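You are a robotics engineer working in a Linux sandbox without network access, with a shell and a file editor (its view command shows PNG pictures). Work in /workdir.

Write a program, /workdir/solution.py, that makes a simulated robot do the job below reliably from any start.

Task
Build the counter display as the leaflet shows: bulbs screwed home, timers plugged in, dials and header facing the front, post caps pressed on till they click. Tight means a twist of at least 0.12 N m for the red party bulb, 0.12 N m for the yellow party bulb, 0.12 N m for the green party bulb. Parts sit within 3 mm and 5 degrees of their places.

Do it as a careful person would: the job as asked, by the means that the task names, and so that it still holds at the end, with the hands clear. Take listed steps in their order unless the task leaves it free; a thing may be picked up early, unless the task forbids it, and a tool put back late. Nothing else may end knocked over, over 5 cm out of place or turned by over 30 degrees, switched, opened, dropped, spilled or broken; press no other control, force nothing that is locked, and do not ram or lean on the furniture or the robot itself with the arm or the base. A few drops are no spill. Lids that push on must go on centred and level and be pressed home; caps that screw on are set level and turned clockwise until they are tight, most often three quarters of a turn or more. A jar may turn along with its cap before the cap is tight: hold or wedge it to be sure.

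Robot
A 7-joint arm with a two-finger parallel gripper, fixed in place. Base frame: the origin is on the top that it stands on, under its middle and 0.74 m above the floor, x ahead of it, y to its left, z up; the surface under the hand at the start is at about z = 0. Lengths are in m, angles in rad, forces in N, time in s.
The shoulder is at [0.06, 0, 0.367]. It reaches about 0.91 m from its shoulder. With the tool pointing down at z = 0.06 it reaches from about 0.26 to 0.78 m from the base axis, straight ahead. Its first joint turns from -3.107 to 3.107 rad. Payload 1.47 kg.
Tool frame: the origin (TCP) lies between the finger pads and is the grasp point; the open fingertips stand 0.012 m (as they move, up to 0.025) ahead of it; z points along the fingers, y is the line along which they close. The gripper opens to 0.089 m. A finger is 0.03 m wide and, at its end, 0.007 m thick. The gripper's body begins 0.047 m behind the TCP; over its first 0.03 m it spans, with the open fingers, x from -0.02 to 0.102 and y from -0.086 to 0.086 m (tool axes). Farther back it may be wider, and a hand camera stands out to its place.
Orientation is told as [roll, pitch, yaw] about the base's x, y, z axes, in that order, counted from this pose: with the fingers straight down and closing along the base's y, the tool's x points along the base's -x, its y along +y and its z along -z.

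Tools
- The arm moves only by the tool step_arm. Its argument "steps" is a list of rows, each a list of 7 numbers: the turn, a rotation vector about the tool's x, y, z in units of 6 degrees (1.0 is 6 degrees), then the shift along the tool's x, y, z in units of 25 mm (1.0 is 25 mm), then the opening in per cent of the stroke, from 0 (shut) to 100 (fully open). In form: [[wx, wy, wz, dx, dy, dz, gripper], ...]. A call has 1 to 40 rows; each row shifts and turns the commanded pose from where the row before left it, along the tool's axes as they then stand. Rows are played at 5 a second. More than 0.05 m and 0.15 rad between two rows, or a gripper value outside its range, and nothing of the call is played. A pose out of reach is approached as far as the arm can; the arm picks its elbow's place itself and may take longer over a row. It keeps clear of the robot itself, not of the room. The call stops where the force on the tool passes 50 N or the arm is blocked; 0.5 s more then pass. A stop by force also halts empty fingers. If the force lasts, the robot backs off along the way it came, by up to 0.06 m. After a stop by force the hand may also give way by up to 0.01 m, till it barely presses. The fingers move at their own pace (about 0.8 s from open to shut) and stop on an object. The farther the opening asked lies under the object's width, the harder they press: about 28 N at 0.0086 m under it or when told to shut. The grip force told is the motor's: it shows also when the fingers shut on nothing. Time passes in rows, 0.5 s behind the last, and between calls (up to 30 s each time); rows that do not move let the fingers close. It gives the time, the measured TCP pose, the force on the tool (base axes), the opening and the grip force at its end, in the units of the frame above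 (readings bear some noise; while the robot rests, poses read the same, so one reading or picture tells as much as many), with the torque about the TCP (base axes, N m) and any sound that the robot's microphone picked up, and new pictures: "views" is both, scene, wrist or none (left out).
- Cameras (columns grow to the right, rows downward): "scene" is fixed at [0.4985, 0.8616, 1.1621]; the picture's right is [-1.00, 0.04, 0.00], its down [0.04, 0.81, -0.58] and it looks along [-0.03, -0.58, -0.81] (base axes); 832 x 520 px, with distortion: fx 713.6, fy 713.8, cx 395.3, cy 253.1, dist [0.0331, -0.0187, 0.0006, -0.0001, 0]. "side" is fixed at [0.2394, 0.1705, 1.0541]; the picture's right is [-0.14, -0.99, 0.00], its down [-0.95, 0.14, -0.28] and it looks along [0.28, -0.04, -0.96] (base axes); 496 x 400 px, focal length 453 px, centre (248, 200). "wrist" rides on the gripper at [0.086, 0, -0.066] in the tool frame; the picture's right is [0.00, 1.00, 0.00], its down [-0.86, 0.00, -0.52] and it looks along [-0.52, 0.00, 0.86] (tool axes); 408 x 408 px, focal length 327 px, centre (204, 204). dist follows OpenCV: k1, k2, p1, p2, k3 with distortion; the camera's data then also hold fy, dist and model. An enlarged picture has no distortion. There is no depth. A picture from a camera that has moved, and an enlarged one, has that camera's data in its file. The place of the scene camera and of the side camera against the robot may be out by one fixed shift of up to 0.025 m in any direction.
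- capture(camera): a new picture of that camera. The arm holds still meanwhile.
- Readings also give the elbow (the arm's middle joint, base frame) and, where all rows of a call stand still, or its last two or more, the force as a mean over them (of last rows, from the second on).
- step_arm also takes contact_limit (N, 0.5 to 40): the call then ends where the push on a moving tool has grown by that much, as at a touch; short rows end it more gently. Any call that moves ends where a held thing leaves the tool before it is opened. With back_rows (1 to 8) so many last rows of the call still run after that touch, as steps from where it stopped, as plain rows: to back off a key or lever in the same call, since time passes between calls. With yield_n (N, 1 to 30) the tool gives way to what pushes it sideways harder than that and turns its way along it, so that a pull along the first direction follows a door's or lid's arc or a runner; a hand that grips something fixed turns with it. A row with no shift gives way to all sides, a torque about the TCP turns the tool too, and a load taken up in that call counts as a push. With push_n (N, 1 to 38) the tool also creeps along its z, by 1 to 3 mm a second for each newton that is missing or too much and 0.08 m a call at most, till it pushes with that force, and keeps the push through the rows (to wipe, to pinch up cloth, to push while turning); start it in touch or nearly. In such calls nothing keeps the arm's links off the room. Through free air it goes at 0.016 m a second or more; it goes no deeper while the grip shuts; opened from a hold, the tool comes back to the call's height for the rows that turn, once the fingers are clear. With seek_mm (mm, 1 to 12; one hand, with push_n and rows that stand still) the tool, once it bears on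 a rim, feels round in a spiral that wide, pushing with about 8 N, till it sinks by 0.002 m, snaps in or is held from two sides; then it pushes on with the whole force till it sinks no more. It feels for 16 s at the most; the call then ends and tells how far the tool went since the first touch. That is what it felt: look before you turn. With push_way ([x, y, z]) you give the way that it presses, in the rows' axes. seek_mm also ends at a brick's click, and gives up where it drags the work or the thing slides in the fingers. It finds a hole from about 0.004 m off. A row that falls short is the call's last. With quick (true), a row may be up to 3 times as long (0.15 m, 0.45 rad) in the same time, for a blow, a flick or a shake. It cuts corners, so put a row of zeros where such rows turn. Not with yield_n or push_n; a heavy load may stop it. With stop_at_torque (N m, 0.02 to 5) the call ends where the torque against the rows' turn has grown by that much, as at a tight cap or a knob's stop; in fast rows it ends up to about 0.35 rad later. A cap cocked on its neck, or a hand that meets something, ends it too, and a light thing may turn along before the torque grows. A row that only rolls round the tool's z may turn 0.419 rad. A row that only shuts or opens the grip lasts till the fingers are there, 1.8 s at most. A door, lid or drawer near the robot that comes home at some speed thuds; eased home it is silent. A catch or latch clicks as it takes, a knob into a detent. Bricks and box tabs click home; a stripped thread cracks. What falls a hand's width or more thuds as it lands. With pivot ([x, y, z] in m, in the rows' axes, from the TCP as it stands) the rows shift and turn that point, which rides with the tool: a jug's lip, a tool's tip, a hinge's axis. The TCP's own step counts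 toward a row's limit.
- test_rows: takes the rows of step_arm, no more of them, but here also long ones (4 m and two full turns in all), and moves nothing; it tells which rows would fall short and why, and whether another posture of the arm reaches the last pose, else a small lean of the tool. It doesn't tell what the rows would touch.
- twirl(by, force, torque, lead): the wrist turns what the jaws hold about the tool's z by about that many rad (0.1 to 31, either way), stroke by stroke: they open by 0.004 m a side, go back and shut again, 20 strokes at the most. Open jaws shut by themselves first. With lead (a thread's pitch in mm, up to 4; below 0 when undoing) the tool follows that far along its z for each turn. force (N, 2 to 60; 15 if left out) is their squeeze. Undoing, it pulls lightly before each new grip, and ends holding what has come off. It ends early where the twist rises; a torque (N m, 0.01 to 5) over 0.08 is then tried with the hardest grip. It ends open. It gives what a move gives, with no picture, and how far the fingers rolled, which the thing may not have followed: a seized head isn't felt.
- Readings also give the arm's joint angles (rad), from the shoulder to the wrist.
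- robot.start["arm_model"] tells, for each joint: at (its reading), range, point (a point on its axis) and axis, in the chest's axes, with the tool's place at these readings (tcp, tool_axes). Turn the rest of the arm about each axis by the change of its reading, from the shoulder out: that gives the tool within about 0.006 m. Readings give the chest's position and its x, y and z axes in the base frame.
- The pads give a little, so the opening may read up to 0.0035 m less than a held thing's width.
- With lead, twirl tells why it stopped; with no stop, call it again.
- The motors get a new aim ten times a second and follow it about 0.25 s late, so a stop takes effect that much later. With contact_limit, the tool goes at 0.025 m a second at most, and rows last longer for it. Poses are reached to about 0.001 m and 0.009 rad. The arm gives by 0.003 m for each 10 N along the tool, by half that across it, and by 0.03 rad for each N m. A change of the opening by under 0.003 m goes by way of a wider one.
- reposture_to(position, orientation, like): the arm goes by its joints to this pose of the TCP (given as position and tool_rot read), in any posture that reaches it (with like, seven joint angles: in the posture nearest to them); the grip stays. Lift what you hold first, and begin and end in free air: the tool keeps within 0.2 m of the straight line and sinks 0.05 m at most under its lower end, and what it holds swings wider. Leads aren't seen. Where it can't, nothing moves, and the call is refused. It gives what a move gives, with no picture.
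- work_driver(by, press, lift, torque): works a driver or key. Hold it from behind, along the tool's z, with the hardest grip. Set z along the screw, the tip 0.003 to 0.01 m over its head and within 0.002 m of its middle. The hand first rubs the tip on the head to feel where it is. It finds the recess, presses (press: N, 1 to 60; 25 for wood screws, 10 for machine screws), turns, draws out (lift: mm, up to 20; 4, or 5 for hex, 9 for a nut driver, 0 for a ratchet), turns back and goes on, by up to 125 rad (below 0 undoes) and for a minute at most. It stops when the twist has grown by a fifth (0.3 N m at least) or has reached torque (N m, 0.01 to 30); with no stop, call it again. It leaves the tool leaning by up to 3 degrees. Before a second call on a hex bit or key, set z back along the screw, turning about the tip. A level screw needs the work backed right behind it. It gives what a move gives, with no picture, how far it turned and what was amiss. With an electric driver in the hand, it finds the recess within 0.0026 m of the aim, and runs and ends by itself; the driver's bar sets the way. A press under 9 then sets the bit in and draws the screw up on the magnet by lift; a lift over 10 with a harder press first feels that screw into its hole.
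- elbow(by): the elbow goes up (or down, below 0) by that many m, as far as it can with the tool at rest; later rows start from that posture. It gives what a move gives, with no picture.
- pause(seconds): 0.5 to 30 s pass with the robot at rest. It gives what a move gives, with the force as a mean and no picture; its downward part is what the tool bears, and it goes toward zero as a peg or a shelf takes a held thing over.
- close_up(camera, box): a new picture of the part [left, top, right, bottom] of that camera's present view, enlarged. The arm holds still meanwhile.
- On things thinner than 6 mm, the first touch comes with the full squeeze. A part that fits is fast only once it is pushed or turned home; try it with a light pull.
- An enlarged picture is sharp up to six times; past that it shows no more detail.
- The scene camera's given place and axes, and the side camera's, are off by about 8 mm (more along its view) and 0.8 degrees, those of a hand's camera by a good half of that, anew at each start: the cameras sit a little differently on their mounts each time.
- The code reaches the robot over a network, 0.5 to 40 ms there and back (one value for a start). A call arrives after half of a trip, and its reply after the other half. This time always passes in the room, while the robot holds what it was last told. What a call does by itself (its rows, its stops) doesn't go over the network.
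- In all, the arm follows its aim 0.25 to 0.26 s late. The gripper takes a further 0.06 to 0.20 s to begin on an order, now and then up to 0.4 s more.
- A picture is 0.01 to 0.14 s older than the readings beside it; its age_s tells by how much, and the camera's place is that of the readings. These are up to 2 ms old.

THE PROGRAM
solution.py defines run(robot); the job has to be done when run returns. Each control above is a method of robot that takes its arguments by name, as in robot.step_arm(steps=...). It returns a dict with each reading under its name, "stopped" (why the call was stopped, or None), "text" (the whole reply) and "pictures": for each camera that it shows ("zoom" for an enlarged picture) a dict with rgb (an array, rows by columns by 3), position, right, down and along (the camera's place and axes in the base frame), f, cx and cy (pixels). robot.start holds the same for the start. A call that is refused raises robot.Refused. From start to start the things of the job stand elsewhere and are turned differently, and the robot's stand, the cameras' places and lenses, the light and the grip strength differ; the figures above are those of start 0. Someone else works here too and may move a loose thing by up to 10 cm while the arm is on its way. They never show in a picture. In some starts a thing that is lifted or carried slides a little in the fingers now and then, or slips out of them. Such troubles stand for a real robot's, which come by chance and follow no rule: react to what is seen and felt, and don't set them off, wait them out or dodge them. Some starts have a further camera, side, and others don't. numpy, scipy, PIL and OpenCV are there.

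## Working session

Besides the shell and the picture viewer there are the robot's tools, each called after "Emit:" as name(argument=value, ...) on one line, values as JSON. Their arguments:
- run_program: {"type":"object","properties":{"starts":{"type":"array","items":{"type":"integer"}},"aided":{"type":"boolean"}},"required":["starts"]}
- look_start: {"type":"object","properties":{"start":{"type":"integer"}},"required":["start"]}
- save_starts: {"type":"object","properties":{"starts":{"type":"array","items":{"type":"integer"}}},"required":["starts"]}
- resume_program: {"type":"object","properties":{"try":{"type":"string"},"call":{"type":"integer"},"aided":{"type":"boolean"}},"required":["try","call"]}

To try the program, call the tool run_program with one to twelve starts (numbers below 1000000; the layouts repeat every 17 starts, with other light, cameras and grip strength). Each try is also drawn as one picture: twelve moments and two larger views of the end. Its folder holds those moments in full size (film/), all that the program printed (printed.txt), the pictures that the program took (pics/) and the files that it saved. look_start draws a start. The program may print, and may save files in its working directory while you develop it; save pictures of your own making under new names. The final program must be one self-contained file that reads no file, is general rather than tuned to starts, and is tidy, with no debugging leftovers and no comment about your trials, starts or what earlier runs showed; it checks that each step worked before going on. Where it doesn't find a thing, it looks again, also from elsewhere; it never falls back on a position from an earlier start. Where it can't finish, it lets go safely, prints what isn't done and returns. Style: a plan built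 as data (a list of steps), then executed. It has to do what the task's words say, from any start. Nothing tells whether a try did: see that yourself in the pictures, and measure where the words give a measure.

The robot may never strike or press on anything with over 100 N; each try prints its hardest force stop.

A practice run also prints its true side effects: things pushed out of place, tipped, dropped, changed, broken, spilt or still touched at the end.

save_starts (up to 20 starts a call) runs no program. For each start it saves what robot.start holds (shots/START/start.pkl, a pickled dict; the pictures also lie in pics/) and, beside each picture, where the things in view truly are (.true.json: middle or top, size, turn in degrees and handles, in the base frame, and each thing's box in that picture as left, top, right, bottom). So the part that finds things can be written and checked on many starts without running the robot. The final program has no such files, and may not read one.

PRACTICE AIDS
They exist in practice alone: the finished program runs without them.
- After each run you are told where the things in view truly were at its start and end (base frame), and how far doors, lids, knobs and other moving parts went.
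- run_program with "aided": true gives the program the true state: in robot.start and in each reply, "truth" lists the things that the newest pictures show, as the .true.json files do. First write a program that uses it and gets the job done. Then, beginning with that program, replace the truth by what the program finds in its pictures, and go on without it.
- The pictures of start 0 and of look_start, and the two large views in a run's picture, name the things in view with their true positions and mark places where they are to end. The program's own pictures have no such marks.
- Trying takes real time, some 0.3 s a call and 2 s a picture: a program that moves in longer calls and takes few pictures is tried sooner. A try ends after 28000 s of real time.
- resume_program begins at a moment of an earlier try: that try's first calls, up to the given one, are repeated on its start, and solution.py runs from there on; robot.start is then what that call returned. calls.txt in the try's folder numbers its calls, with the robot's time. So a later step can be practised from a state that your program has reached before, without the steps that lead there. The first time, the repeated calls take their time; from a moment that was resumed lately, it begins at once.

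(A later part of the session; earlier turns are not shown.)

```bash
cd /workdir && cat dev/src/70_eyes.py; cat dev/aid.py; cat dev/build.sh
```

```text
# ---------------------------------------------------------------- looking with the hand camera

CLOSING_IN = (0.003, 0.002, 0.0012, 0.0007, 0.0005)


def is_sound(result, support=0.5):
    return result.support > support and result.count >= 20


def settle(views, kind, guess, slide):
    """The pose of a part that lies near the guess and in the same way, and the fit."""
    pivot, play, along = guess @ pose(kind.anchor), kind.play, 0.01
    if tilt_of(guess) > 0.3:
        pivot, play = pose(pivot[:3, 3]), (1e-4, 1e-4, 1e-4, 0.2)
    elif isinstance(kind, Card) and abs(unit(apply(inv(pivot), views[0].pose[:3, 3]))[1]) < 0.25:
        along = 0.0002
    return fit_pose(views, kind.outline, guess, (along, 0.01, play[0]), play[1:], CLOSING_IN, slide, pivot)


def recognise(views, kind, guesses, refine, trust=1.15):
    """Refines the guesses, trusting the later ones less; gives the best pose and its fit, or None."""
    best, least = None, 0
    for found, result in map(refine, guesses):
        if is_sound(result) and result.merit > least and all(kind.faces_right(view, found) for view in views):
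            best, least = (found, result), trust * result.merit
    return best


def likeness(view, kind, T, reach):
    """A quick measure of how well the part shows within reach of T."""
    seen = inv(view.pose) @ T
    shape = kind.outline(inv(seen)[:3, 3])[::2]
    shape = shape[view.sees(apply(T, shape[:, :3]))]
    if len(shape) < 10:
        return -1
    scale = view.focal[0] / apply(seen, kind.anchor)[2]
    return best_shift(view, shape, *edge_pixels(view, shape, seen), reach * scale, 8)[1] * len(shape) ** 0.3


def peaks(view, kind, marks):
    """The middles of the patches in which the marks of a part crowd, the densest first."""
    scale = view.focal[0] / norm(view.on_level(view.centre, 0.04) - view.pose[:3, 3])
    marks = cv2.GaussianBlur(marks, (0, 0), kind.blur * scale)
    span = scale * norm(np.ptp(kind.balls[:, :3], axis=0))
    pixels = np.stack(np.meshgrid(*map(np.arange, view.size)), -1)
    for _ in range(12):
        top = np.unravel_index(marks.argmax(), marks.shape)
        if marks[top] < 0.04:
            return
        near = norm(pixels - pixels[top], axis=2) < max(0.8 * span, 2 * kind.blur * scale)
        labels = cv2.connectedComponents((near & (marks > 0.4 * marks[top])).astype(np.uint8))[1]
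        patch = labels == labels[top]
        yield pixels[patch].mean(0)
        marks[cv2.GaussianBlur(patch.astype(np.float32), (0, 0), kind.blur * scale) > 0.05] = 0


class Sieve:
    """Finds the poses of a part that some views suggest, by rating a great many at once."""
    WAYS, SIGHTS, CHANCE = 16, unit(np.random.default_rng(0).normal(size=(300, 3))), np.random.default_rng(1)

    def __init__(self, kind, views, weights):
        self.kind, self.views = kind, views
        shapes = [kind.outline(kind.anchor + 0.25 * sight) for sight in self.SIGHTS]
        self.sizes = np.array([len(shape) for shape in shapes]) ** 0.3
        shapes = np.array([shape[np.linspace(0, len(shape) - 1, 40).astype(int)] for shape in shapes], np.float32)
        self.points = shapes[..., :3] - kind.anchor.astype(np.float32)
        planes = np.cross(self.points - 0.25 * self.SIGHTS[:, None], shapes[..., 3:6])
        self.tangents = shapes[..., 3:6] * np.sign((planes * shapes[..., 6:9]).sum(-1, keepdims=True), dtype=np.float32)
        mixes, sorts = np.unique(shapes[..., 9:].reshape(-1, 4), axis=0, return_inverse=True)
        self.layers = self.WAYS * sorts.reshape(shapes.shape[:2])
        self.traces = [np.dstack([self.trace(view, mix[:3], mix[3]) for mix in mixes]) * weight[..., None]
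                       for view, weight in zip(views, weights)]

    def trace(self, view, mix, either):
        """For each pixel and each outward direction: how clearly an edge of that sort shows."""
        rgb = cv2.GaussianBlur(view.rgb, (0, 0), 1.0)
        down, right = np.gradient(rgb @ mix) / (12 + rgb.mean(-1))
        angles = np.linspace(0, 2 * np.pi, self.WAYS, endpoint=False, dtype=np.float32)
        fall = -right[..., None] * np.cos(angles) - down[..., None] * np.sin(angles)
        aslant = np.abs(np.roll(fall, self.WAYS // 4, axis=2))
        return np.sqrt(ramp((np.abs(fall) if either else fall) - 1.5 * aslant, 0.004, 0.06))

    @staticmethod
    def spread(trace, reach):
        """Lets each edge count within a reach, in pixels, but only as far as it stands out from its surroundings."""
        size = int(2 * reach) | 1
        near = cv2.blur(cv2.dilate(trace, np.ones((size, size))), (size, size))
        return near - cv2.blur(near, (6 * size, 6 * size))

    def rate(self, maps, rotations, places):
        """How well the part shows in each of these rotations, with its anchor at these places."""
        scores = 0
        for view, layers in zip(self.views, maps):
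            sights = (np.einsum('ni,nij->nj', view.pose[:3, 3] - places, rotations) @ self.SIGHTS.T).argmax(1)
            turned = (rotations.transpose(0, 2, 1) @ view.pose[:3, :3]).astype(np.float32)
            points = self.points[sights] @ turned + apply(inv(view.pose), places)[:, None].astype(np.float32)
            (x, y, z), (u, v, w) = np.moveaxis(points, 2, 0), np.moveaxis(self.tangents[sights] @ turned, 2, 0)
            ways = np.rint(np.arctan2(z * u - x * w, y * w - z * v) * (self.WAYS / 2 / np.pi)).astype(int) % self.WAYS
            column, row = (np.clip(across / z * float(focal) + float(middle) + 0.5, 0, size - 1).astype(int)
                           for across, focal, middle, size in zip((x, y), view.focal, view.centre, view.size))
            scores = scores + layers[row, column, self.layers[sights] + ways].mean(1) * self.sizes[sights]
        return scores

    def scatter(self, centre, level, count):
        """Random poses round a point: a quarter rest on the level, the rest are turned any way, on it or above."""
        kind, chance = self.kind, self.CHANCE
        rests = np.array([rest[:3, :3] for _, rest in kind.rests])[chance.integers(len(kind.rests), size=count)]
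        rests = Rotation.from_rotvec(chance.uniform(0, 2 * np.pi, (count, 1)) * Z).as_matrix() @ rests
        leaning = np.arange(count) % 4 > 0
        rotations = np.where(leaning[:, None, None], Rotation.random(count, chance).as_matrix(), rests)
        heights = np.max([np.abs(rotations[:, 2]) @ half + rounding - rotations[:, 2] @ (B[:3, 3] - kind.anchor)
                          for B, half, rounding in kind.blocks], axis=0)
        return rotations, np.c_[centre[:2] + 1.3 * kind.blur * chance.normal(size=(count, 2)),
                                level + heights + leaning * chance.uniform(0, 0.04, count)]

    def guesses(self, centre, level):
        """The likeliest poses round a point; ever fewer of them climb on ever sharper maps."""
        kind, chance = self.kind, self.CHANCE
        rotations, places = self.scatter(centre, level, 150000)
        lever = np.ptp(kind.balls[:, :3], axis=0).max() / 2 + 0.01
        for tolerance, count, rounds in ((0.004, 1500, 60), (0.002, 250, 120), (0.001, 60, 160)):
            maps = [self.spread(trace, tolerance * view.focal[0] / norm(centre - view.pose[:3, 3]))
                    for view, trace in zip(self.views, self.traces)]
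            scores = np.concatenate([self.rate(maps, rotations[i:i + 2000], places[i:i + 2000])
                                     for i in range(0, len(places), 2000)])
            best = np.argsort(-scores)[:count]
            rotations, places, scores = rotations[best], places[best], scores[best]
            for _ in range(rounds):
                turn, shift = chance.normal(size=(2, count, 3)) * tolerance * chance.uniform(0.2, 2, (count, 1))
                turned, shifted = Rotation.from_rotvec(turn / lever).as_matrix() @ rotations, places + shift
                rating = self.rate(maps, turned, shifted)
                better = rating > scores
                rotations[better], places[better], scores[better] = turned[better], shifted[better], rating[better]
        found = []
        for i in np.argsort(-scores):
            T = pose(places[i], Rotation.from_matrix(rotations[i]).as_rotvec()) @ pose(-kind.anchor)
            if not any(is_near(kind.nearest(T, other), other, 0.005, 12 * DEG) for other in found):
                found.append(T)
        return found[:5]


def make_out(views, kind, guesses):
    """The pose near one of the guesses that the views bear out best, and the fit; or None."""
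    def refine(guess):
        return fit_pose(views, kind.outline, guess, 0.01, 0.2, CLOSING_IN, pivot=guess @ pose(kind.anchor))

    best, _ = max(map(refine, guesses), key=lambda pair: pair[1].merit)
    return recognise(views, kind, best @ np.array(kind.lookalike), refine, 1.0)


class Eyes:
    """Finds the kit and its parts, and sees how a part lies in the hand."""

    def __init__(self, cell):
        self.cell, self.arm = cell, cell.arm
        self.mount, self.balance = np.eye(4), 1.0
        self.blemishes = []

    def view(self, box=None):
        view = View(self.arm.picture(box), self.mount, self.balance)
        view.fingers = moved(self.arm.tool, finger_blocks(self.arm.gap))
        if self.cell.held:
            self.cell.held.pose = self.arm.tool @ self.cell.hold
        return view

    def focus(self, view, part=None):
        """Sets what may hide a part, or else the plinth, in this view."""
        cell = self.cell
        view.screens = view.fingers + cell.part_blocks(part)
        if part:
            view.screens += moved(cell.kit, PLINTH) + moved(cell.board, BOARD[1:])
        return view

    def viewpoints(self, point, distance, sides, slant, part, margin):
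        """The few best poses of the tool for a view of a point."""
        cell = self.cell
        aim = apply(CAMERA_IN_TOOL, distance * unit(np.array((0, -0.08, 1))))
        ways = np.array(list(itertools.product(np.arange(12) * 30 * DEG, np.array((-20, -5, 10, 25)) * DEG)))
        poses = np.array([hand_pose(point, *way) @ pose(-aim) for way in ways])
        costs = cell.rate(poses[:, None], self.arm.balls(), cell.blocks(), margin)
        costs += 2 * np.abs(27 * DEG - ways[:, 1] - slant)
        if sides is not None:
            costs += 1.5 * np.abs(wrap(ways[:, :1] - sides)).min(1)
        if part:
            spots = apply(part.pose, part.kind.balls[:, :3])
            costs += [3 * screened(eye, spots, cell.blocks(part)).mean() for eye in (poses @ CAMERA_IN_TOOL)[:, :3, 3]]
        return [poses[i] for i in np.argsort(costs)[:4] if np.isfinite(costs[i])]

    def look_at(self, point, distance, sides=None, slant=20 * DEG, part=None, margin=0.015):
        """A view of a point, if it can be had from that distance, one of those azimuths and at that slant."""
        for farther in (0, 0.06, 0.13, 0.22):
            for goal in self.viewpoints(point, distance + farther, sides, slant, part, margin):
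                try:
                    self.cell.travel(goal)
                    return self.view()
                except Lost:
                    raise
                except Trouble:
                    continue
        raise Trouble('there is no place to look from')

    def glance(self):
        """The kit's rough pose from the fixed cameras; the arm makes way for them if it has to."""
        arm = self.arm
        cameras = [name for name in ('scene', 'side') if name in arm.robot.start['pictures']]
        for swing in (0, 0.9, -0.9, 0.01):
            if swing:
                self.cell.travel(hand_pose((0.06 + 0.33 * np.cos(swing), 0.33 * np.sin(swing), 0.42), swing))
            for name in cameras + ['wrist']:
                kit = find_plinth(View(arm.robot.capture(camera=name)['pictures'][name]))
                if kit is not None:
                    yield kit

    def survey(self, homes):
        """Finds the kit, measures the hand camera's mount on the plinth, and looks where the parts are."""
        cell = self.cell
        for kit in self.glance():
            self.lay_out(kit, homes)
            first = self.look_at(apply(kit, 0.05 * Z), 0.38, slant=10 * DEG, margin=0.06)
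            kit = find_plinth(first)
            if kit is not None:
                break
        else:
            raise Trouble('the plinth is not to be seen')
        self.lay_out(kit, homes)
        self.balance = white_balance(first, kit)
        views, heading = [first], azimuth(kit[:, 0])
        for at, distance, side, slant in (((0.27, 0.07, 0.05), 0.34, 180, 15), ((0.13, 0, 0.06), 0.17, 90, 30),
                                          ((0, -0.01, 0.06), 0.19, 200, 30), ((-0.13, 0, 0.06), 0.17, 0, 30),
                                          ((-0.27, 0.07, 0.08), 0.36, 0, 20)):
            views.append(self.look_at(apply(cell.kit, at), distance, heading + side * DEG, slant * DEG, margin=0.03))
            self.align(views)
        if self.align(views).support < 0.5:
            raise Trouble('the pictures of the plinth do not agree')
        self.lay_out(cell.kit, homes)
        overviews = [views[1] if apply(inv(cell.kit), part.place)[0] > 0 else views[-1] for part in cell.parts]
        for part, view in zip(cell.parts, overviews):
            self.track(part, view)
        for part, view in zip(cell.parts, overviews):
            if not part.seen:
                self.search(part, view)
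        if all(part.seen for part in cell.parts):
            self.blemishes = [(view, cv2.dilate(self.marks(view), np.ones((5, 5)))) for view in views[:2] + views[-1:]]

    def lay_out(self, kit, homes):
        self.cell.kit = self.cell.board = kit
        self.cell.parts = [Part(kind, kit @ home) for kind, home in homes]

    def align(self, views):
        """Refines the kit's pose and the camera's mount on all views so far."""
        for view in views:
            self.focus(view)
        self.cell.kit, self.mount, result = calibrate(
            views, self.cell.kit, self.mount, (0.01, 0.01, 1e-5, 1e-5, 1e-5, 0.03), (0.005,) * 3 + (0.012,) * 3, 0.012)
        for view in views:
            view.pose = view.given @ self.mount
        return result

    def check_plinth(self, view):
        """Follows the plinth if it has shifted a little; False if it is not where it was."""
        kit, result = fit_pose([self.focus(view)], plinth_outline, self.cell.kit, (0.002, 0.002, 1e-6),
                               (1e-6, 1e-6, 0.003), (0.003, 0.0015, 0.0008, 0.0005))
        if result.support > 0.5 and result.count > 40:
            self.cell.move_kit(kit)
        return result.support > 0.5 or result.tried < 40

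    def refind_plinth(self):
        cell = self.cell
        for side in np.arange(3) * 120 * DEG:
            view = self.focus(self.look_at(apply(cell.kit, 0.05 * Z), 0.34, side, 10 * DEG, margin=0.04))
            fits = [fit_pose([view], plinth_outline, guess, (0.01, 0.01, 1e-6), (1e-6, 1e-6, 0.05),
                             (0.005, 0.003, 0.002, 0.001, 0.0006), 0.02) for guess in [cell.kit] + plinth_guesses(view)]
< truncated lines 273-419 >
...self.track(part, view)]:
            self.search(part, view)

    def check_hold(self, view, rolls):
        """Measures how the part lies between the pads, where it can slide down and turn."""
        cell, part, tool = self.cell, self.cell.held, self.arm.tool
        kind, seen, view = part.kind, inv(self.arm.camera @ self.mount), self.focus(view, part)
        plumb = pose(0.012 * Z, np.arctan2(-tool[2, 0], -tool[2, 2]) * Y)
        free = (0.002 * kind.sway, 0.0002, 0.003, 0.001 + 0.2 * max(rolls), kind.sway / 8, 0.001)

        def shifted(hold, values):
            return plumb @ nudge(values) @ inv(plumb) @ hold

        def measure(views, hold, reaches, slide=0.0):
            result = fit([(self.focus(each, part), kind.outline, lambda values: seen @ shifted(hold, values))
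                          for each in views], free, reaches, slide)
            return shifted(hold, result.values), result

        def rating(pair):
            change = inv(plumb) @ pair[0] @ inv(cell.hold) @ plumb
            across, _, down = change[:3, 3]
            doubt = 25 * (abs(across) + max(-down, 0)) + 4 * abs(down) + 0.5 * norm(turn_of(change))
            return pair[1].merit * pair[1].support * (1 - doubt)

        trials = [shifted(cell.hold, (0, 0, slide, roll, swing, 0)) for roll in rolls
                  for slide in (0, 0.006, 0.012, 0.018) for swing in np.linspace(-kind.sway, kind.sway, 17)]
        trials.sort(key=lambda trial: -likeness(view, kind, tool @ trial, 0.004))
        fits = ([measure([view], cell.hold, (0.0012, 0.0012, 0.0007))]
                + [measure([view], trial, (0.002, 0.0012, 0.0007), 0.004) for trial in trials[:8]])
        hold, result = max(fits, key=rating)
        if is_sound(result):
            points = apply(tool @ hold, kind.outline(inv(seen @ hold)[:3, 3])[:, :3])
            points = points[view.sees(points)]
            rows = view.project(points)[:, 1]
            views = [view, self.view(view.box_around(points[rows < rows.min() + 60], 25))]
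            closer, result = max((measure(views, hold, (0.001, 0.0006, 0.0004)) for hold, _ in fits), key=rating)
            cell.carry(part, closer if is_sound(result, 0.4) else hold)

    def shows_home(self, part, goal, views):
        """Whether the views show a part at its goal, to within 3 mm and 5 degrees."""
        kind, views = part.kind, [self.focus(view, part) for view in views]
        goal = nearest(goal, kind.alike + kind.twins, part.pose)
        guesses = nearest(goal, kind.lookalike, part.pose) @ np.array(kind.lookalike)
        found = recognise(views, kind, guesses, lambda guess: fit_pose(
            views, kind.outline, guess, (0.0001, 0.0001, 0.006), kind.wobble, (0.004, *CLOSING_IN)))
        part.seen = bool(found)
        if part.seen:
            part.pose = found[0]
        return part.seen and misplacement(kind, part.pose, goal) < 1

    def inspect(self, part, goal):
        """Looks, from several sides if need be, whether a part is at its goal."""
        kind, views = part.kind, []
        for sides in kind.sights:
            distance = 0.13 + 2 * kind.anchor[2] * (1 + 0.7 * bool(views))
            part.seen = True
            views.append(self.look_at(apply(goal, kind.anchor), distance, azimuth(goal[:, 0]) + sides, 45 * DEG, part))
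            if self.shows_home(part, goal, views):
                return True
        return False


def misplacement(kind, T, goal):
    """How far a part is from its place, as a share of what is allowed.  It cannot lie deeper than its seat."""
    x, y, z = apply(T, kind.anchor) - apply(goal, kind.anchor)
    return max(norm((x, y, max(z, 0))) / 0.003, apart(T, goal)[1] / (5 * DEG))


import pickle,time,traceback
np.set_printoptions(suppress=True,precision=1,linewidth=170)
LAY=[(.4428,.0809,-135),(.4074,.0452,-135),(.256,.12,-90),(.256,.32,-90),(.256,-.18,-90),(.256,.02,-90)]
NAMES={**{k:c+' party bulb' for c,k in BULBS.items()},**{k:c+' price ticket' for c,k in TICKETS.items()},TIMER:'dial timer',POST:'grooved post',HEADER:'header board',CAP:'post cap'}
MID={Bulb:.0392,Timer:.028,Ticket:.018,Post:.0885,Header:.065,Cap:.009}
MAXCALLS,MAXREAL=900,3600
class Runaway(Exception): pass
def ticket_no(tag):
    import os
    for i in range(99):
        try: os.mkdir('/tmp/var_%s_%d'%(tag,i));return i
        except FileExistsError: pass
class Spy:
    """Logs what truly happens."""
    def __init__(self,robot):
        self._r=robot;self.start=robot.start;self.Refused=robot.Refused;self.n=0;self.things=[dict(t) for t in robot.start.get('truth',[])];self.rel=None;self.time=0;self.builder=None;self.t0=time.time();self.pics=0
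    def __getattr__(self,name):
        f=getattr(self._r,name)
        def call(**kw):
            if self.n>MAXCALLS or time.time()-self.t0>MAXREAL: raise Runaway()
            self.n+=1;self.pics+=name in('capture','close_up')
            try: r=f(**kw)
            except self.Refused as e: print('  ~refused',self.n,name,str(e)[:200]);raise
            self.watch(name,r);return r
        return call
    def kit(self,p): 
        K=self.builder.cell.board;return (1000*apply(inv(K),p)).round() if K is not None else p
    def watch(self,name,r):
        self.time=r.get('time',self.time)
        if 'ft_torque' in r: self.last=r
        if r.get('heard'): print('  ~heard',self.n,name,r['heard'])
        if r.get('stopped') and 'as much as was asked' not in r['stopped'] and 'torque asked' not in r['stopped']: print('  ~stopped',self.n,name,r['stopped'][:150])
        if 'truth' not in r: return
        cell=self.builder.cell;arm=cell.arm
        tool=pose(r['position'], Rotation.from_euler('xyz', r['tool_rot']).as_rotvec()) @ DOWN if 'position' in r else arm.tool
        held=cell.held;used=set()
        if held is None: self.rel=None
        for t in r['truth']:
            same=[(norm(np.subtract(o['centre'],t['centre'])),i) for i,o in enumerate(self.things) if o['name']==t['name'] and i not in used]
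            rel=apply(inv(tool),t['centre'])
            inhand=held is not None and NAMES[held.kind]==t['name'] and norm(rel-apply(cell.hold,MID[type(held.kind)]*Z))<0.035
            if inhand and self.rel is not None: i=self.rel[0]
            else:
                same=[x for x in same if self.rel is None or x[1]!=self.rel[0]] or same
                if not same or (min(same)[0]>0.03 and len([o for o in self.things if o['name']==t['name']])<sum(NAMES[k]==t['name'] for k,_ in HOMES)): self.things.append(dict(t));used.add(len(self.things)-1);continue
                i=min(same)[1]
            used.add(i);o=self.things[i];d=norm(np.subtract(o['centre'],t['centre']))
            if inhand:
                if self.rel is None: self.rel=(i,rel)
                if norm(rel-self.rel[1])>0.0025: print('  ~slide',self.n,name,t['name'],(1000*(rel-self.rel[1])).round(1),'tilt',t['tilt']);self.rel=(i,rel)
            elif (d>0.0045 or abs(t['tilt']-o['tilt'])>3) and name!='twirl': print('  ~moved',self.n,name,'t=%.0f'%self.time,t['name'],self.kit(o['centre']),'->',self.kit(t['centre']),'yaw',o['yaw'],t['yaw'],'tilt',t['tilt'],'tcp',self.kit(tool[:3,3]))
            self.things[i]=dict(t)
    def off(self,part,goal):
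        c=apply(goal,MID[type(part.kind)]*Z);t=min([t for t in self.things if t['name']==NAMES[part.kind]],key=lambda t:norm(c-t['centre']));return 1000*self.builder.cell.kit[:3,:3].T@(t['centre']-c)
    def err(self,part):
        c=apply(part.pose,MID[type(part.kind)]*Z);ts=[t for t in self.things if t['name']==NAMES[part.kind]]
        if not ts: return ''
        t=min(ts,key=lambda t:norm(c-t['centre']));yaw=np.arctan2(part.pose[1,0],part.pose[0,0])
        per=2*np.pi/len(part.kind.alike);dy=(yaw-t['yaw']*DEG+per/2)%per-per/2
        return 'err %s yaw %s tilt %.1f/%d'%(1000*self.builder.cell.kit[:3,:3].T@(c-t['centre']),'-' if isinstance(part.kind,Bulb) else round(dy/DEG),tilt_of(part.pose)/DEG,t['tilt'])
def wrap_method(cls,name,after):
    f=getattr(cls,name)
    def g(self,*a,**k):
        r=f(self,*a,**k);after(self,r,*a);return r
    setattr(cls,name,g)
SPY=None;LAST={};DUMP=[]
_fit=fit
def fit(*a,**k):
    LAST['fit']=r=_fit(*a,**k);return r
_View=View.__init__
def _vi(self,picture,*a):
    _View(self,picture,*a);self.n=SPY.n if SPY else 0;self.picture=picture
View.__init__=_vi
def dump(tag,eyes,views,part):
    cell=eyes.cell;ix=lambda p:None if p is None else cell.parts.index(p)
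    pickle.dump(dict(tag=tag,views=[(v.picture,v.fingers) for v in views],mount=eyes.mount,balance=eyes.balance,kit=cell.kit,board=cell.board,poses=[p.pose for p in cell.parts],fitted=[p.fitted for p in cell.parts],seen=[p.seen for p in cell.parts],part=ix(part),held=ix(cell.held),hold=cell.hold,tool=cell.arm.tool,gap=cell.arm.gap,camera=cell.arm.camera,truth=[dict(t) for t in SPY.things]),open('d%04d_%s%s.pkl'%(views[0].n,tag,'' if part is None else ix(part)),'wb'))
_track=Eyes.track
def track(self,part,view):
    dump('spot',self,[view],part);r=_track(self,part,view);q=settle([view],part.kind,part.pose,0)[1]
    print(' spot',view.n,NAMES[part.kind],r,SPY.err(part),'sup %.2f n %d'%(q.support,q.count));return r
Eyes.track=track
_spot=Eyes.spot
def spot(self,part,view,tried):
    t=time.process_time();r=_spot(self,part,view,tried);print(' find',view.n,NAMES[part.kind],r,SPY.err(part),'cpu %.1f'%(time.process_time()-t));return r
Eyes.spot=spot
_study=Eyes.study
def study(self,part,centre):
    n=SPY.n;t=time.process_time();r=_study(self,part,centre);vs=[v for v in DUMP if v.n>n];vs and dump('study',self,vs,part);q=settle(vs,part.kind,part.pose,0)[1]
    print(' study',n,'-',SPY.n,NAMES[part.kind],r,'at',SPY.kit(centre),'views',len(vs),SPY.err(part),'sup %.2f n %d'%(q.support,q.count),'cpu %.0f'%(time.process_time()-t));return r
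Eyes.study=study
_view=Eyes.view
def view_(self,box=None):
    v=_view(self,box);DUMP.append(v);del DUMP[:-4];return v
Eyes.view=view_
_ch=Eyes.check_hold
def ch(self,r,*a):
    h=self.cell.hold;_ch(self,r,*a);cell=self.cell;h2=cell.hold;cell.hold=h;dump('hold',self,[v for v in DUMP if v.n>=r.n],cell.held);cell.hold=h2
    cell.held.pose=self.arm.tool@cell.hold
    print(' hold',r.n,'foot shift',1000*(cell.hold-h)[:3,3],'turn',turn_of(cell.hold@inv(h))/DEG,SPY.err(cell.held),'sup %.2f n %d'%(LAST['fit'].support,LAST['fit'].count));return r
Eyes.check_hold=ch
_cp=Eyes.check_plinth
def cp(self,view):
    k=self.cell.kit;r=_cp(self,view);d=1000*(inv(k)@self.cell.kit)[:2,3]
    if norm(d)>0.5 or LAST['fit'].support<0.5: print('  plinth',d,'sup %.2f n %d'%(LAST['fit'].support,LAST['fit'].count))
    return r
Eyes.check_plinth=cp
wrap_method(Builder,'choose',lambda s,r,step:print(' choose',SPY.n,'' if r[0].kind is step.kind else 'CLEAR '+NAMES[r[0].kind],'lean %d seat %d roll %d w %d'%(round(tilt_of(r[1].on(r[0].pose)@DOWN)/DEG),round(tilt_of(r[1].tool@DOWN)/DEG),round(r[1].tip/DEG),1000*r[1].width),'' if r[2] is None else 'stopover %s tilt %d'%(SPY.kit(r[2][:3,3]),tilt_of(r[2])/DEG)))
wrap_method(Builder,'push_in',lambda s,r,step,mouth:print(' sunk',SPY.n,'%.1f of %.1f'%(1000*s.sunk(mouth),1000*step.kind.depth)))
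_play=Arm.play
def play(self,rows,**k):
    r=_play(self,rows,**k)
    if k.get('stop_at_torque')==0.2: print(' stroke' if r else ' tight',SPY.n,'twist %.2f'%self.torque[2],'F',self.force,'gap %.1f'%(1000*self.gap),'q7 %.2f'%self.q[6],'tcp',1000*apply(inv(SPY.builder.cell.kit),self.tool[:3,3]),[t['centre'][2] for t in SPY.things if 'bulb' in t['name'] and norm(t['centre']-self.tool[:3,3])<.04])
    return r
Arm.play=play
_mis=misplacement
_insp=Eyes.inspect
def insp(self,part,goal):
    n=SPY.n;r=_insp(self,part,goal);vs=[v for v in DUMP if v.n>n];dump('confirm',self,vs,part);print(' confirm',SPY.n,r,'views',len(vs),'%.2f'%LAST.pop('mis',9),SPY.err(part),'true off',SPY.off(part,goal),'sup %.2f n %d'%(LAST['fit'].support,LAST['fit'].count));return r
Eyes.inspect=insp
def misplacement(*a):
    LAST['mis']=r=_mis(*a);return r
_put=Builder.put
def put(self,*a,**k):
    r=_put(self,*a,**k)
    if not r: print('  touch',SPY.n,'foot',1000*apply(inv(self.cell.kit),(self.arm.tool@self.cell.hold)[:3,3]),'goal',1000*apply(inv(self.cell.kit),a[-1][:3,3]),'F',self.cell.kit[:3,:3].T@self.arm.force,'M',100*self.cell.kit[:3,:3].T@SPY.last['ft_torque'],'T' if 'torque' in str(self.arm.stopped) else '')
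    return r
Builder.put=put
wrap_method(Eyes,'align',lambda s,r,views:len(views)==6 and print(' align',len(views),'sup %.2f n %d'%(r.support,r.count),'kit',1000*s.cell.kit[:2,3],'%.2f'%(np.arctan2(s.cell.kit[1,0],s.cell.kit[0,0])/DEG),'mount',1000*s.mount[:3,3],1000*turn_of(s.mount)))
def setup(robot):
    global SPY
    SPY=Spy(robot);SPY.builder=b=Builder(SPY,make_plan());return b
_perform=Builder.perform
def perform(self,step,tries=10):
    if ONLY and not any(w in step.title for w in ONLY): return True
    print('==',step.title,'call',SPY.n,'t=%.0f'%SPY.time)
    r=_perform(self,step,tries)
    if not r and self.cell.held: self.set_down(self.taken_from)
    return True
Builder.perform=perform
def verdict(plan,builder):
    P=[t for t in SPY.things if t['name']=='display plinth']
    if not P: return ''
    K=pose((*P[0]['centre'][:2],0),P[0]['yaw']*DEG*Z);out=[];worst=(0,'')
    for s in plan:
        if ONLY and not any(w in s.title for w in ONLY): continue
        G=s.goal(K);c=apply(G,MID[type(s.kind)]*Z);ts=[t for t in SPY.things if t['name']==NAMES[s.kind]]
        if not ts: out.append(s.title+' unseen');continue
        t=min(ts,key=lambda t:norm(c-t['centre']));d=1000*K[:3,:3].T@(t['centre']-c);per=2*np.pi/len(s.kind.alike)
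        dy=0 if isinstance(s.kind,Bulb) else ((t['yaw']*DEG-azimuth(G[:,0])+per/2)%per-per/2)/DEG
        worst=max(worst,(round(float(norm(d)),1),s.title.split('the ')[1]))
        if norm(d)>2.4 or abs(dy)>3 or t['tilt']>3 or d[2]>1.2: out.append('%s %s yaw %d tilt %d'%(s.title,d,dy,t['tilt']))
    return 'plinth moved %s worst %s %s'%(1000*(inv(builder.cell.board)@builder.cell.kit)[:2,3],worst,out)
def run(robot):
    builder=setup(robot);plan=builder.plan;bad=[]
    try:
        builder.eyes.survey(HOMES)
        for step in plan: builder.perform(step)
        if all(s.state=='done' for s in plan):
            print('== look over call',SPY.n)
            for step in builder.look_over(): builder.perform(step,1 if step.state=='started' else 10)
        builder.stand_back()
    except Exception as e: traceback.print_exc(file=__import__('sys').stdout,limit=-3);bad.append(repr(e))
    print(' '*2900+verdict(plan,builder),'NOT DONE',[s.title for s in plan if s.state!='done' and (not ONLY or any(w in s.title for w in ONLY))],bad,'calls',SPY.n,'real',round(time.time()-SPY.t0),'cpu',round(time.process_time()),'pics',SPY.pics)
ONLY=()
#!/bin/bash
# build.sh [experiment.py]: concatenates the sources (and an experiment that overrides run) into solution.py
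cd /workdir; cat dev/src/*.py $@ > solution.py; python3 -m pyflakes solution.py 2>/dev/null; python3 -c "import ast;ast.parse(open('solution.py').read())"
```

```bash
cd /workdir && sed -n 268,425p dev/src/70_eyes.py
```

```text
        cell = self.cell
        for side in np.arange(3) * 120 * DEG:
            view = self.focus(self.look_at(apply(cell.kit, 0.05 * Z), 0.34, side, 10 * DEG, margin=0.04))
            fits = [fit_pose([view], plinth_outline, guess, (0.01, 0.01, 1e-6), (1e-6, 1e-6, 0.05),
                             (0.005, 0.003, 0.002, 0.001, 0.0006), 0.02) for guess in [cell.kit] + plinth_guesses(view)]
            kit, result = max(fits, key=lambda pair: pair[1].merit)
            if result.support > 0.55 and result.count > 40:
                return cell.move_kit(kit)
        raise Trouble('the plinth is not to be seen')

    def track(self, part, view):
        """Whether a view shows the part about where it was; its pose is then brought up to date."""
        kind, views = part.kind, [self.focus(view, part)]
        guesses = kind.bedded(part.pose, self.cell.level(part.place)) @ np.array(kind.doubts)
        found = recognise(views, kind, guesses, lambda guess: settle(views, kind, guess, 0.008))
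        part.seen = (bool(found) and is_sound(found[1], 0.65 if tilt_of(found[0]) < 0.3 else 0.55)
                     and self.is_possible(part, found[0]))
        if part.seen:
            part.pose = found[0]
        return part.seen

    def unclaimed(self, view, part=None):
        """A picture of how likely a stray part is to show at each pixel, given the known things."""
        cell, eye = self.cell, view.pose[:3, 3]
        pixels = np.stack(np.meshgrid(np.arange(1, view.size[0], 3), np.arange(1, view.size[1], 3)), -1)
        points = view.on_level(pixels, -0.003).reshape(-1, 3)

        def shadow(blocks, operation=cv2.MORPH_DILATE):
            mask = screened(eye, points, blocks).reshape(pixels.shape[:2])
            return cv2.morphologyEx(mask.astype(np.uint8), operation, np.ones((4, 4)))

        known = shadow(view.fingers + STAND + moved(cell.board, BACKDROP[:2]) + cell.part_blocks(part))
        if not (part and part.kind.colour):
            known |= shadow(moved(cell.kit, FITTINGS + ROSES) + moved(cell.board, BOARD[1:] + LABEL))
            for B, half, _ in moved(cell.kit, PLINTH[-1:]) + moved(cell.board, BOARD[:1]):
                known |= shadow([(B, half, 0)], cv2.MORPH_GRADIENT)
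                known |= shadow([(raised(B, half[2]), half * (1, 1, 0.01), 0)], cv2.MORPH_GRADIENT)
            for earlier, blemishes in self.blemishes:
                known |= earlier.look_up(blemishes, view.on_level(pixels, BOARD_TOP)) > 0.3
        return cv2.resize((1 - known) * (0.3 + 0.7 * shadow(moved(cell.board, BOARD[:1]))), tuple(view.size))

    def marks(self, view, part=None):
        """A picture of what hints at a stray part: its colour, or else the edges of something grey."""
        if part and part.kind.colour:
            return part.kind.colour.paint(view.rgb) * self.unclaimed(view, part)
        light = np.log(view.rgb.mean(-1) + 15)
        sharp, soft = (np.hypot(*np.gradient(cv2.GaussianBlur(light, (0, 0), size))) for size in (1.0, 4.0))
        grey = cv2.dilate(ramp(view.rgb.min(-1) / (view.rgb.max(-1) + 10), 0.6, 0.7), np.ones((5, 5)))
        return ramp(sharp - soft, 0.005, 0.015) * grey * self.unclaimed(view, part)

    def study(self, part, centre):
        """Looks from several sides at what lies near a point; True if that is the part, whose pose is then known.

        A cap that lies on its side gets a further look, at one end, to tell its mouth from its top.
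        """
        kind, views, pixels = part.kind, [], []
        for side in (0, 120 * DEG, 240 * DEG):
            aim = np.r_[centre[:2], max(centre[2], kind.anchor[2])]
            view = self.focus(self.look_at(aim, 0.19 + kind.anchor[2], side, 30 * DEG), part)
            pixel = next((pixel for pixel in peaks(view, kind, self.marks(view, part))
                          if norm(view.on_level(pixel, centre[2]) - centre) < 0.04 + kind.anchor[2]), None)
            if pixel is not None:
                views, pixels = views + [view], pixels + [pixel]
                centre = meeting(views, pixels, centre)
            if not views:
                return False
            if len(views) > 1 and self.identify(part, views, centre):
                if isinstance(kind, Cap) and abs(part.pose[2, 2]) < 0.6:
                    ends = azimuth(part.pose[:, 2]) + np.array((0, np.pi))
                    views.append(self.focus(self.look_at(part.place, 0.16, ends, 50 * DEG, part), part))
                    self.identify(part, views, part.place)
                return True
        return False

    def identify(self, part, views, centre):
        """Whether some views show the part near a point.

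        It is only taken to lean if that fits clearly better and there is something to lean on.
        """
        kind = part.kind
        sieve = Sieve(kind, views, [np.float32(0.4 + 0.6 * (self.unclaimed(view, part) > 0.15)) for view in views])
        found = make_out(views, kind, sieve.guesses(centre, self.cell.level(centre)))
        if found:
            level = self.cell.level(apply(found[0], kind.anchor))
            resting = settle(views, kind, kind.bedded(found[0], level, 4), 0.002)
            propped = room(found[0][None], kind.balls, self.cell.props(part, level))[0] < 0.008
            T, result = resting if resting[1].merit > (0.85 if propped else 0.6) * found[1].merit else found
            if is_sound(result, 0.78 if len(views) < 3 else 0.62) and self.is_possible(part, T):
                part.pose, part.seen = kind.bedded(nearest(T, kind.twins, part.pose), level), True
        return part.seen

    def is_possible(self, part, T):
        """Whether a part can be at this pose: near the board, not sunk into anything, and not in another's place."""
        cell, place, balls = self.cell, apply(T, part.kind.anchor), part.kind.balls
        solids = [TABLE] + moved(cell.kit, PLINTH[-1:]) + moved(cell.board, BOARD[:1])
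        return (cell.is_near_board(place) and room(T[None], balls, solids)[0] > -0.007
                and all(norm(place - other.place) > 0.012 for other in cell.parts if other.seen and other is not part))

    def spot(self, part, view, tried):
        """Studies the places in a view that hint at a part, but for those already tried; True if it is found."""
        for pixel in itertools.islice(peaks(view, part.kind, self.marks(view, part)), 3):
            point = view.on_level(pixel, 0.035)
            if self.cell.is_near_board(point) and all(norm(point - other) > 0.03 for other in tried):
                tried.append(point)
                if self.study(part, point):
                    return True
        return False

    def search(self, part, view=None):
        """Looks for a part: in the given view, from round where it was, and then all over the board."""
        cell, tried, part.seen = self.cell, [], False
        near = np.r_[part.place[:2], 0.04]
        stations = sorted((apply(cell.board, (x, y, 0.04)) for y in (0.1, -0.15) for x in (-0.35, 0, 0.35)),
                          key=lambda point: norm(point - near))
        for i, point in enumerate([None] * bool(view) + [near] * 2 + stations):
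            with contextlib.suppress(Trouble):
                if point is not None:
                    cell.open_to(STROKE)
                    view = self.look_at(point, 0.28 + part.kind.anchor[2] if point is near else 0.38, 2.2 * i, 15 * DEG)
                if self.track(part, view) or self.spot(part, view, tried):
                    return

    def retrace(self, part, haunts):
        """Looks whether a part that left the fingers right over one of its haunts has dropped into it."""
        fallen = raised(part.pose, self.cell.level(part.place) - part.pose[2, 3])
        for T in haunts:
            if norm((T - fallen)[:2, 3]) < 0.02:
                part.pose = T
                self.cell.open_to(STROKE)
                if self.track(part, self.look_at(part.place, 0.2 + part.kind.anchor[2], slant=40 * DEG, part=part)):
                    return
        part.pose = fallen

    def face(self, part):
        """Looks at the face of a standing card, since its edge does not show where it is along its length."""
        if tilt_of(part.pose) > 0.3:
            return
        kind, believed = part.kind, part.pose
        view = self.look_at(part.place, 0.16 + 2.5 * kind.anchor[2], azimuth(believed[:, 0]) + FACES, 40 * DEG, part)
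        if not self.track(part, view):
            part.pose = max((believed @ pose(share * kind.HALF * X) for share in np.linspace(-1, 1, 25)),
                            key=lambda T: likeness(view, kind, T, 0.006))
        if not (part.seen or self.track(part, view)):
            part.pose = believed
            self.search(part, view)

    def review(self, point):
        """Looks whether the loose parts round a point are still where they were."""
        self.cell.open_to(STROKE)
        view = self.look_at(point, 0.3)
        near = [part for part in self.cell.parts if not part.fitted and norm(part.place - point) < 0.13]
        for part in [part for part in near if not self.track(part, view)]:
            self.search(part, view)

    def check_hold(self, view, rolls):
        """Measures how the part lies between the pads, where it can slide down and turn."""
        cell, part, tool = self.cell, self.cell.held, self.arm.tool
        kind, seen, view = part.kind, inv(self.arm.camera @ self.mount), self.focus(view, part)
```

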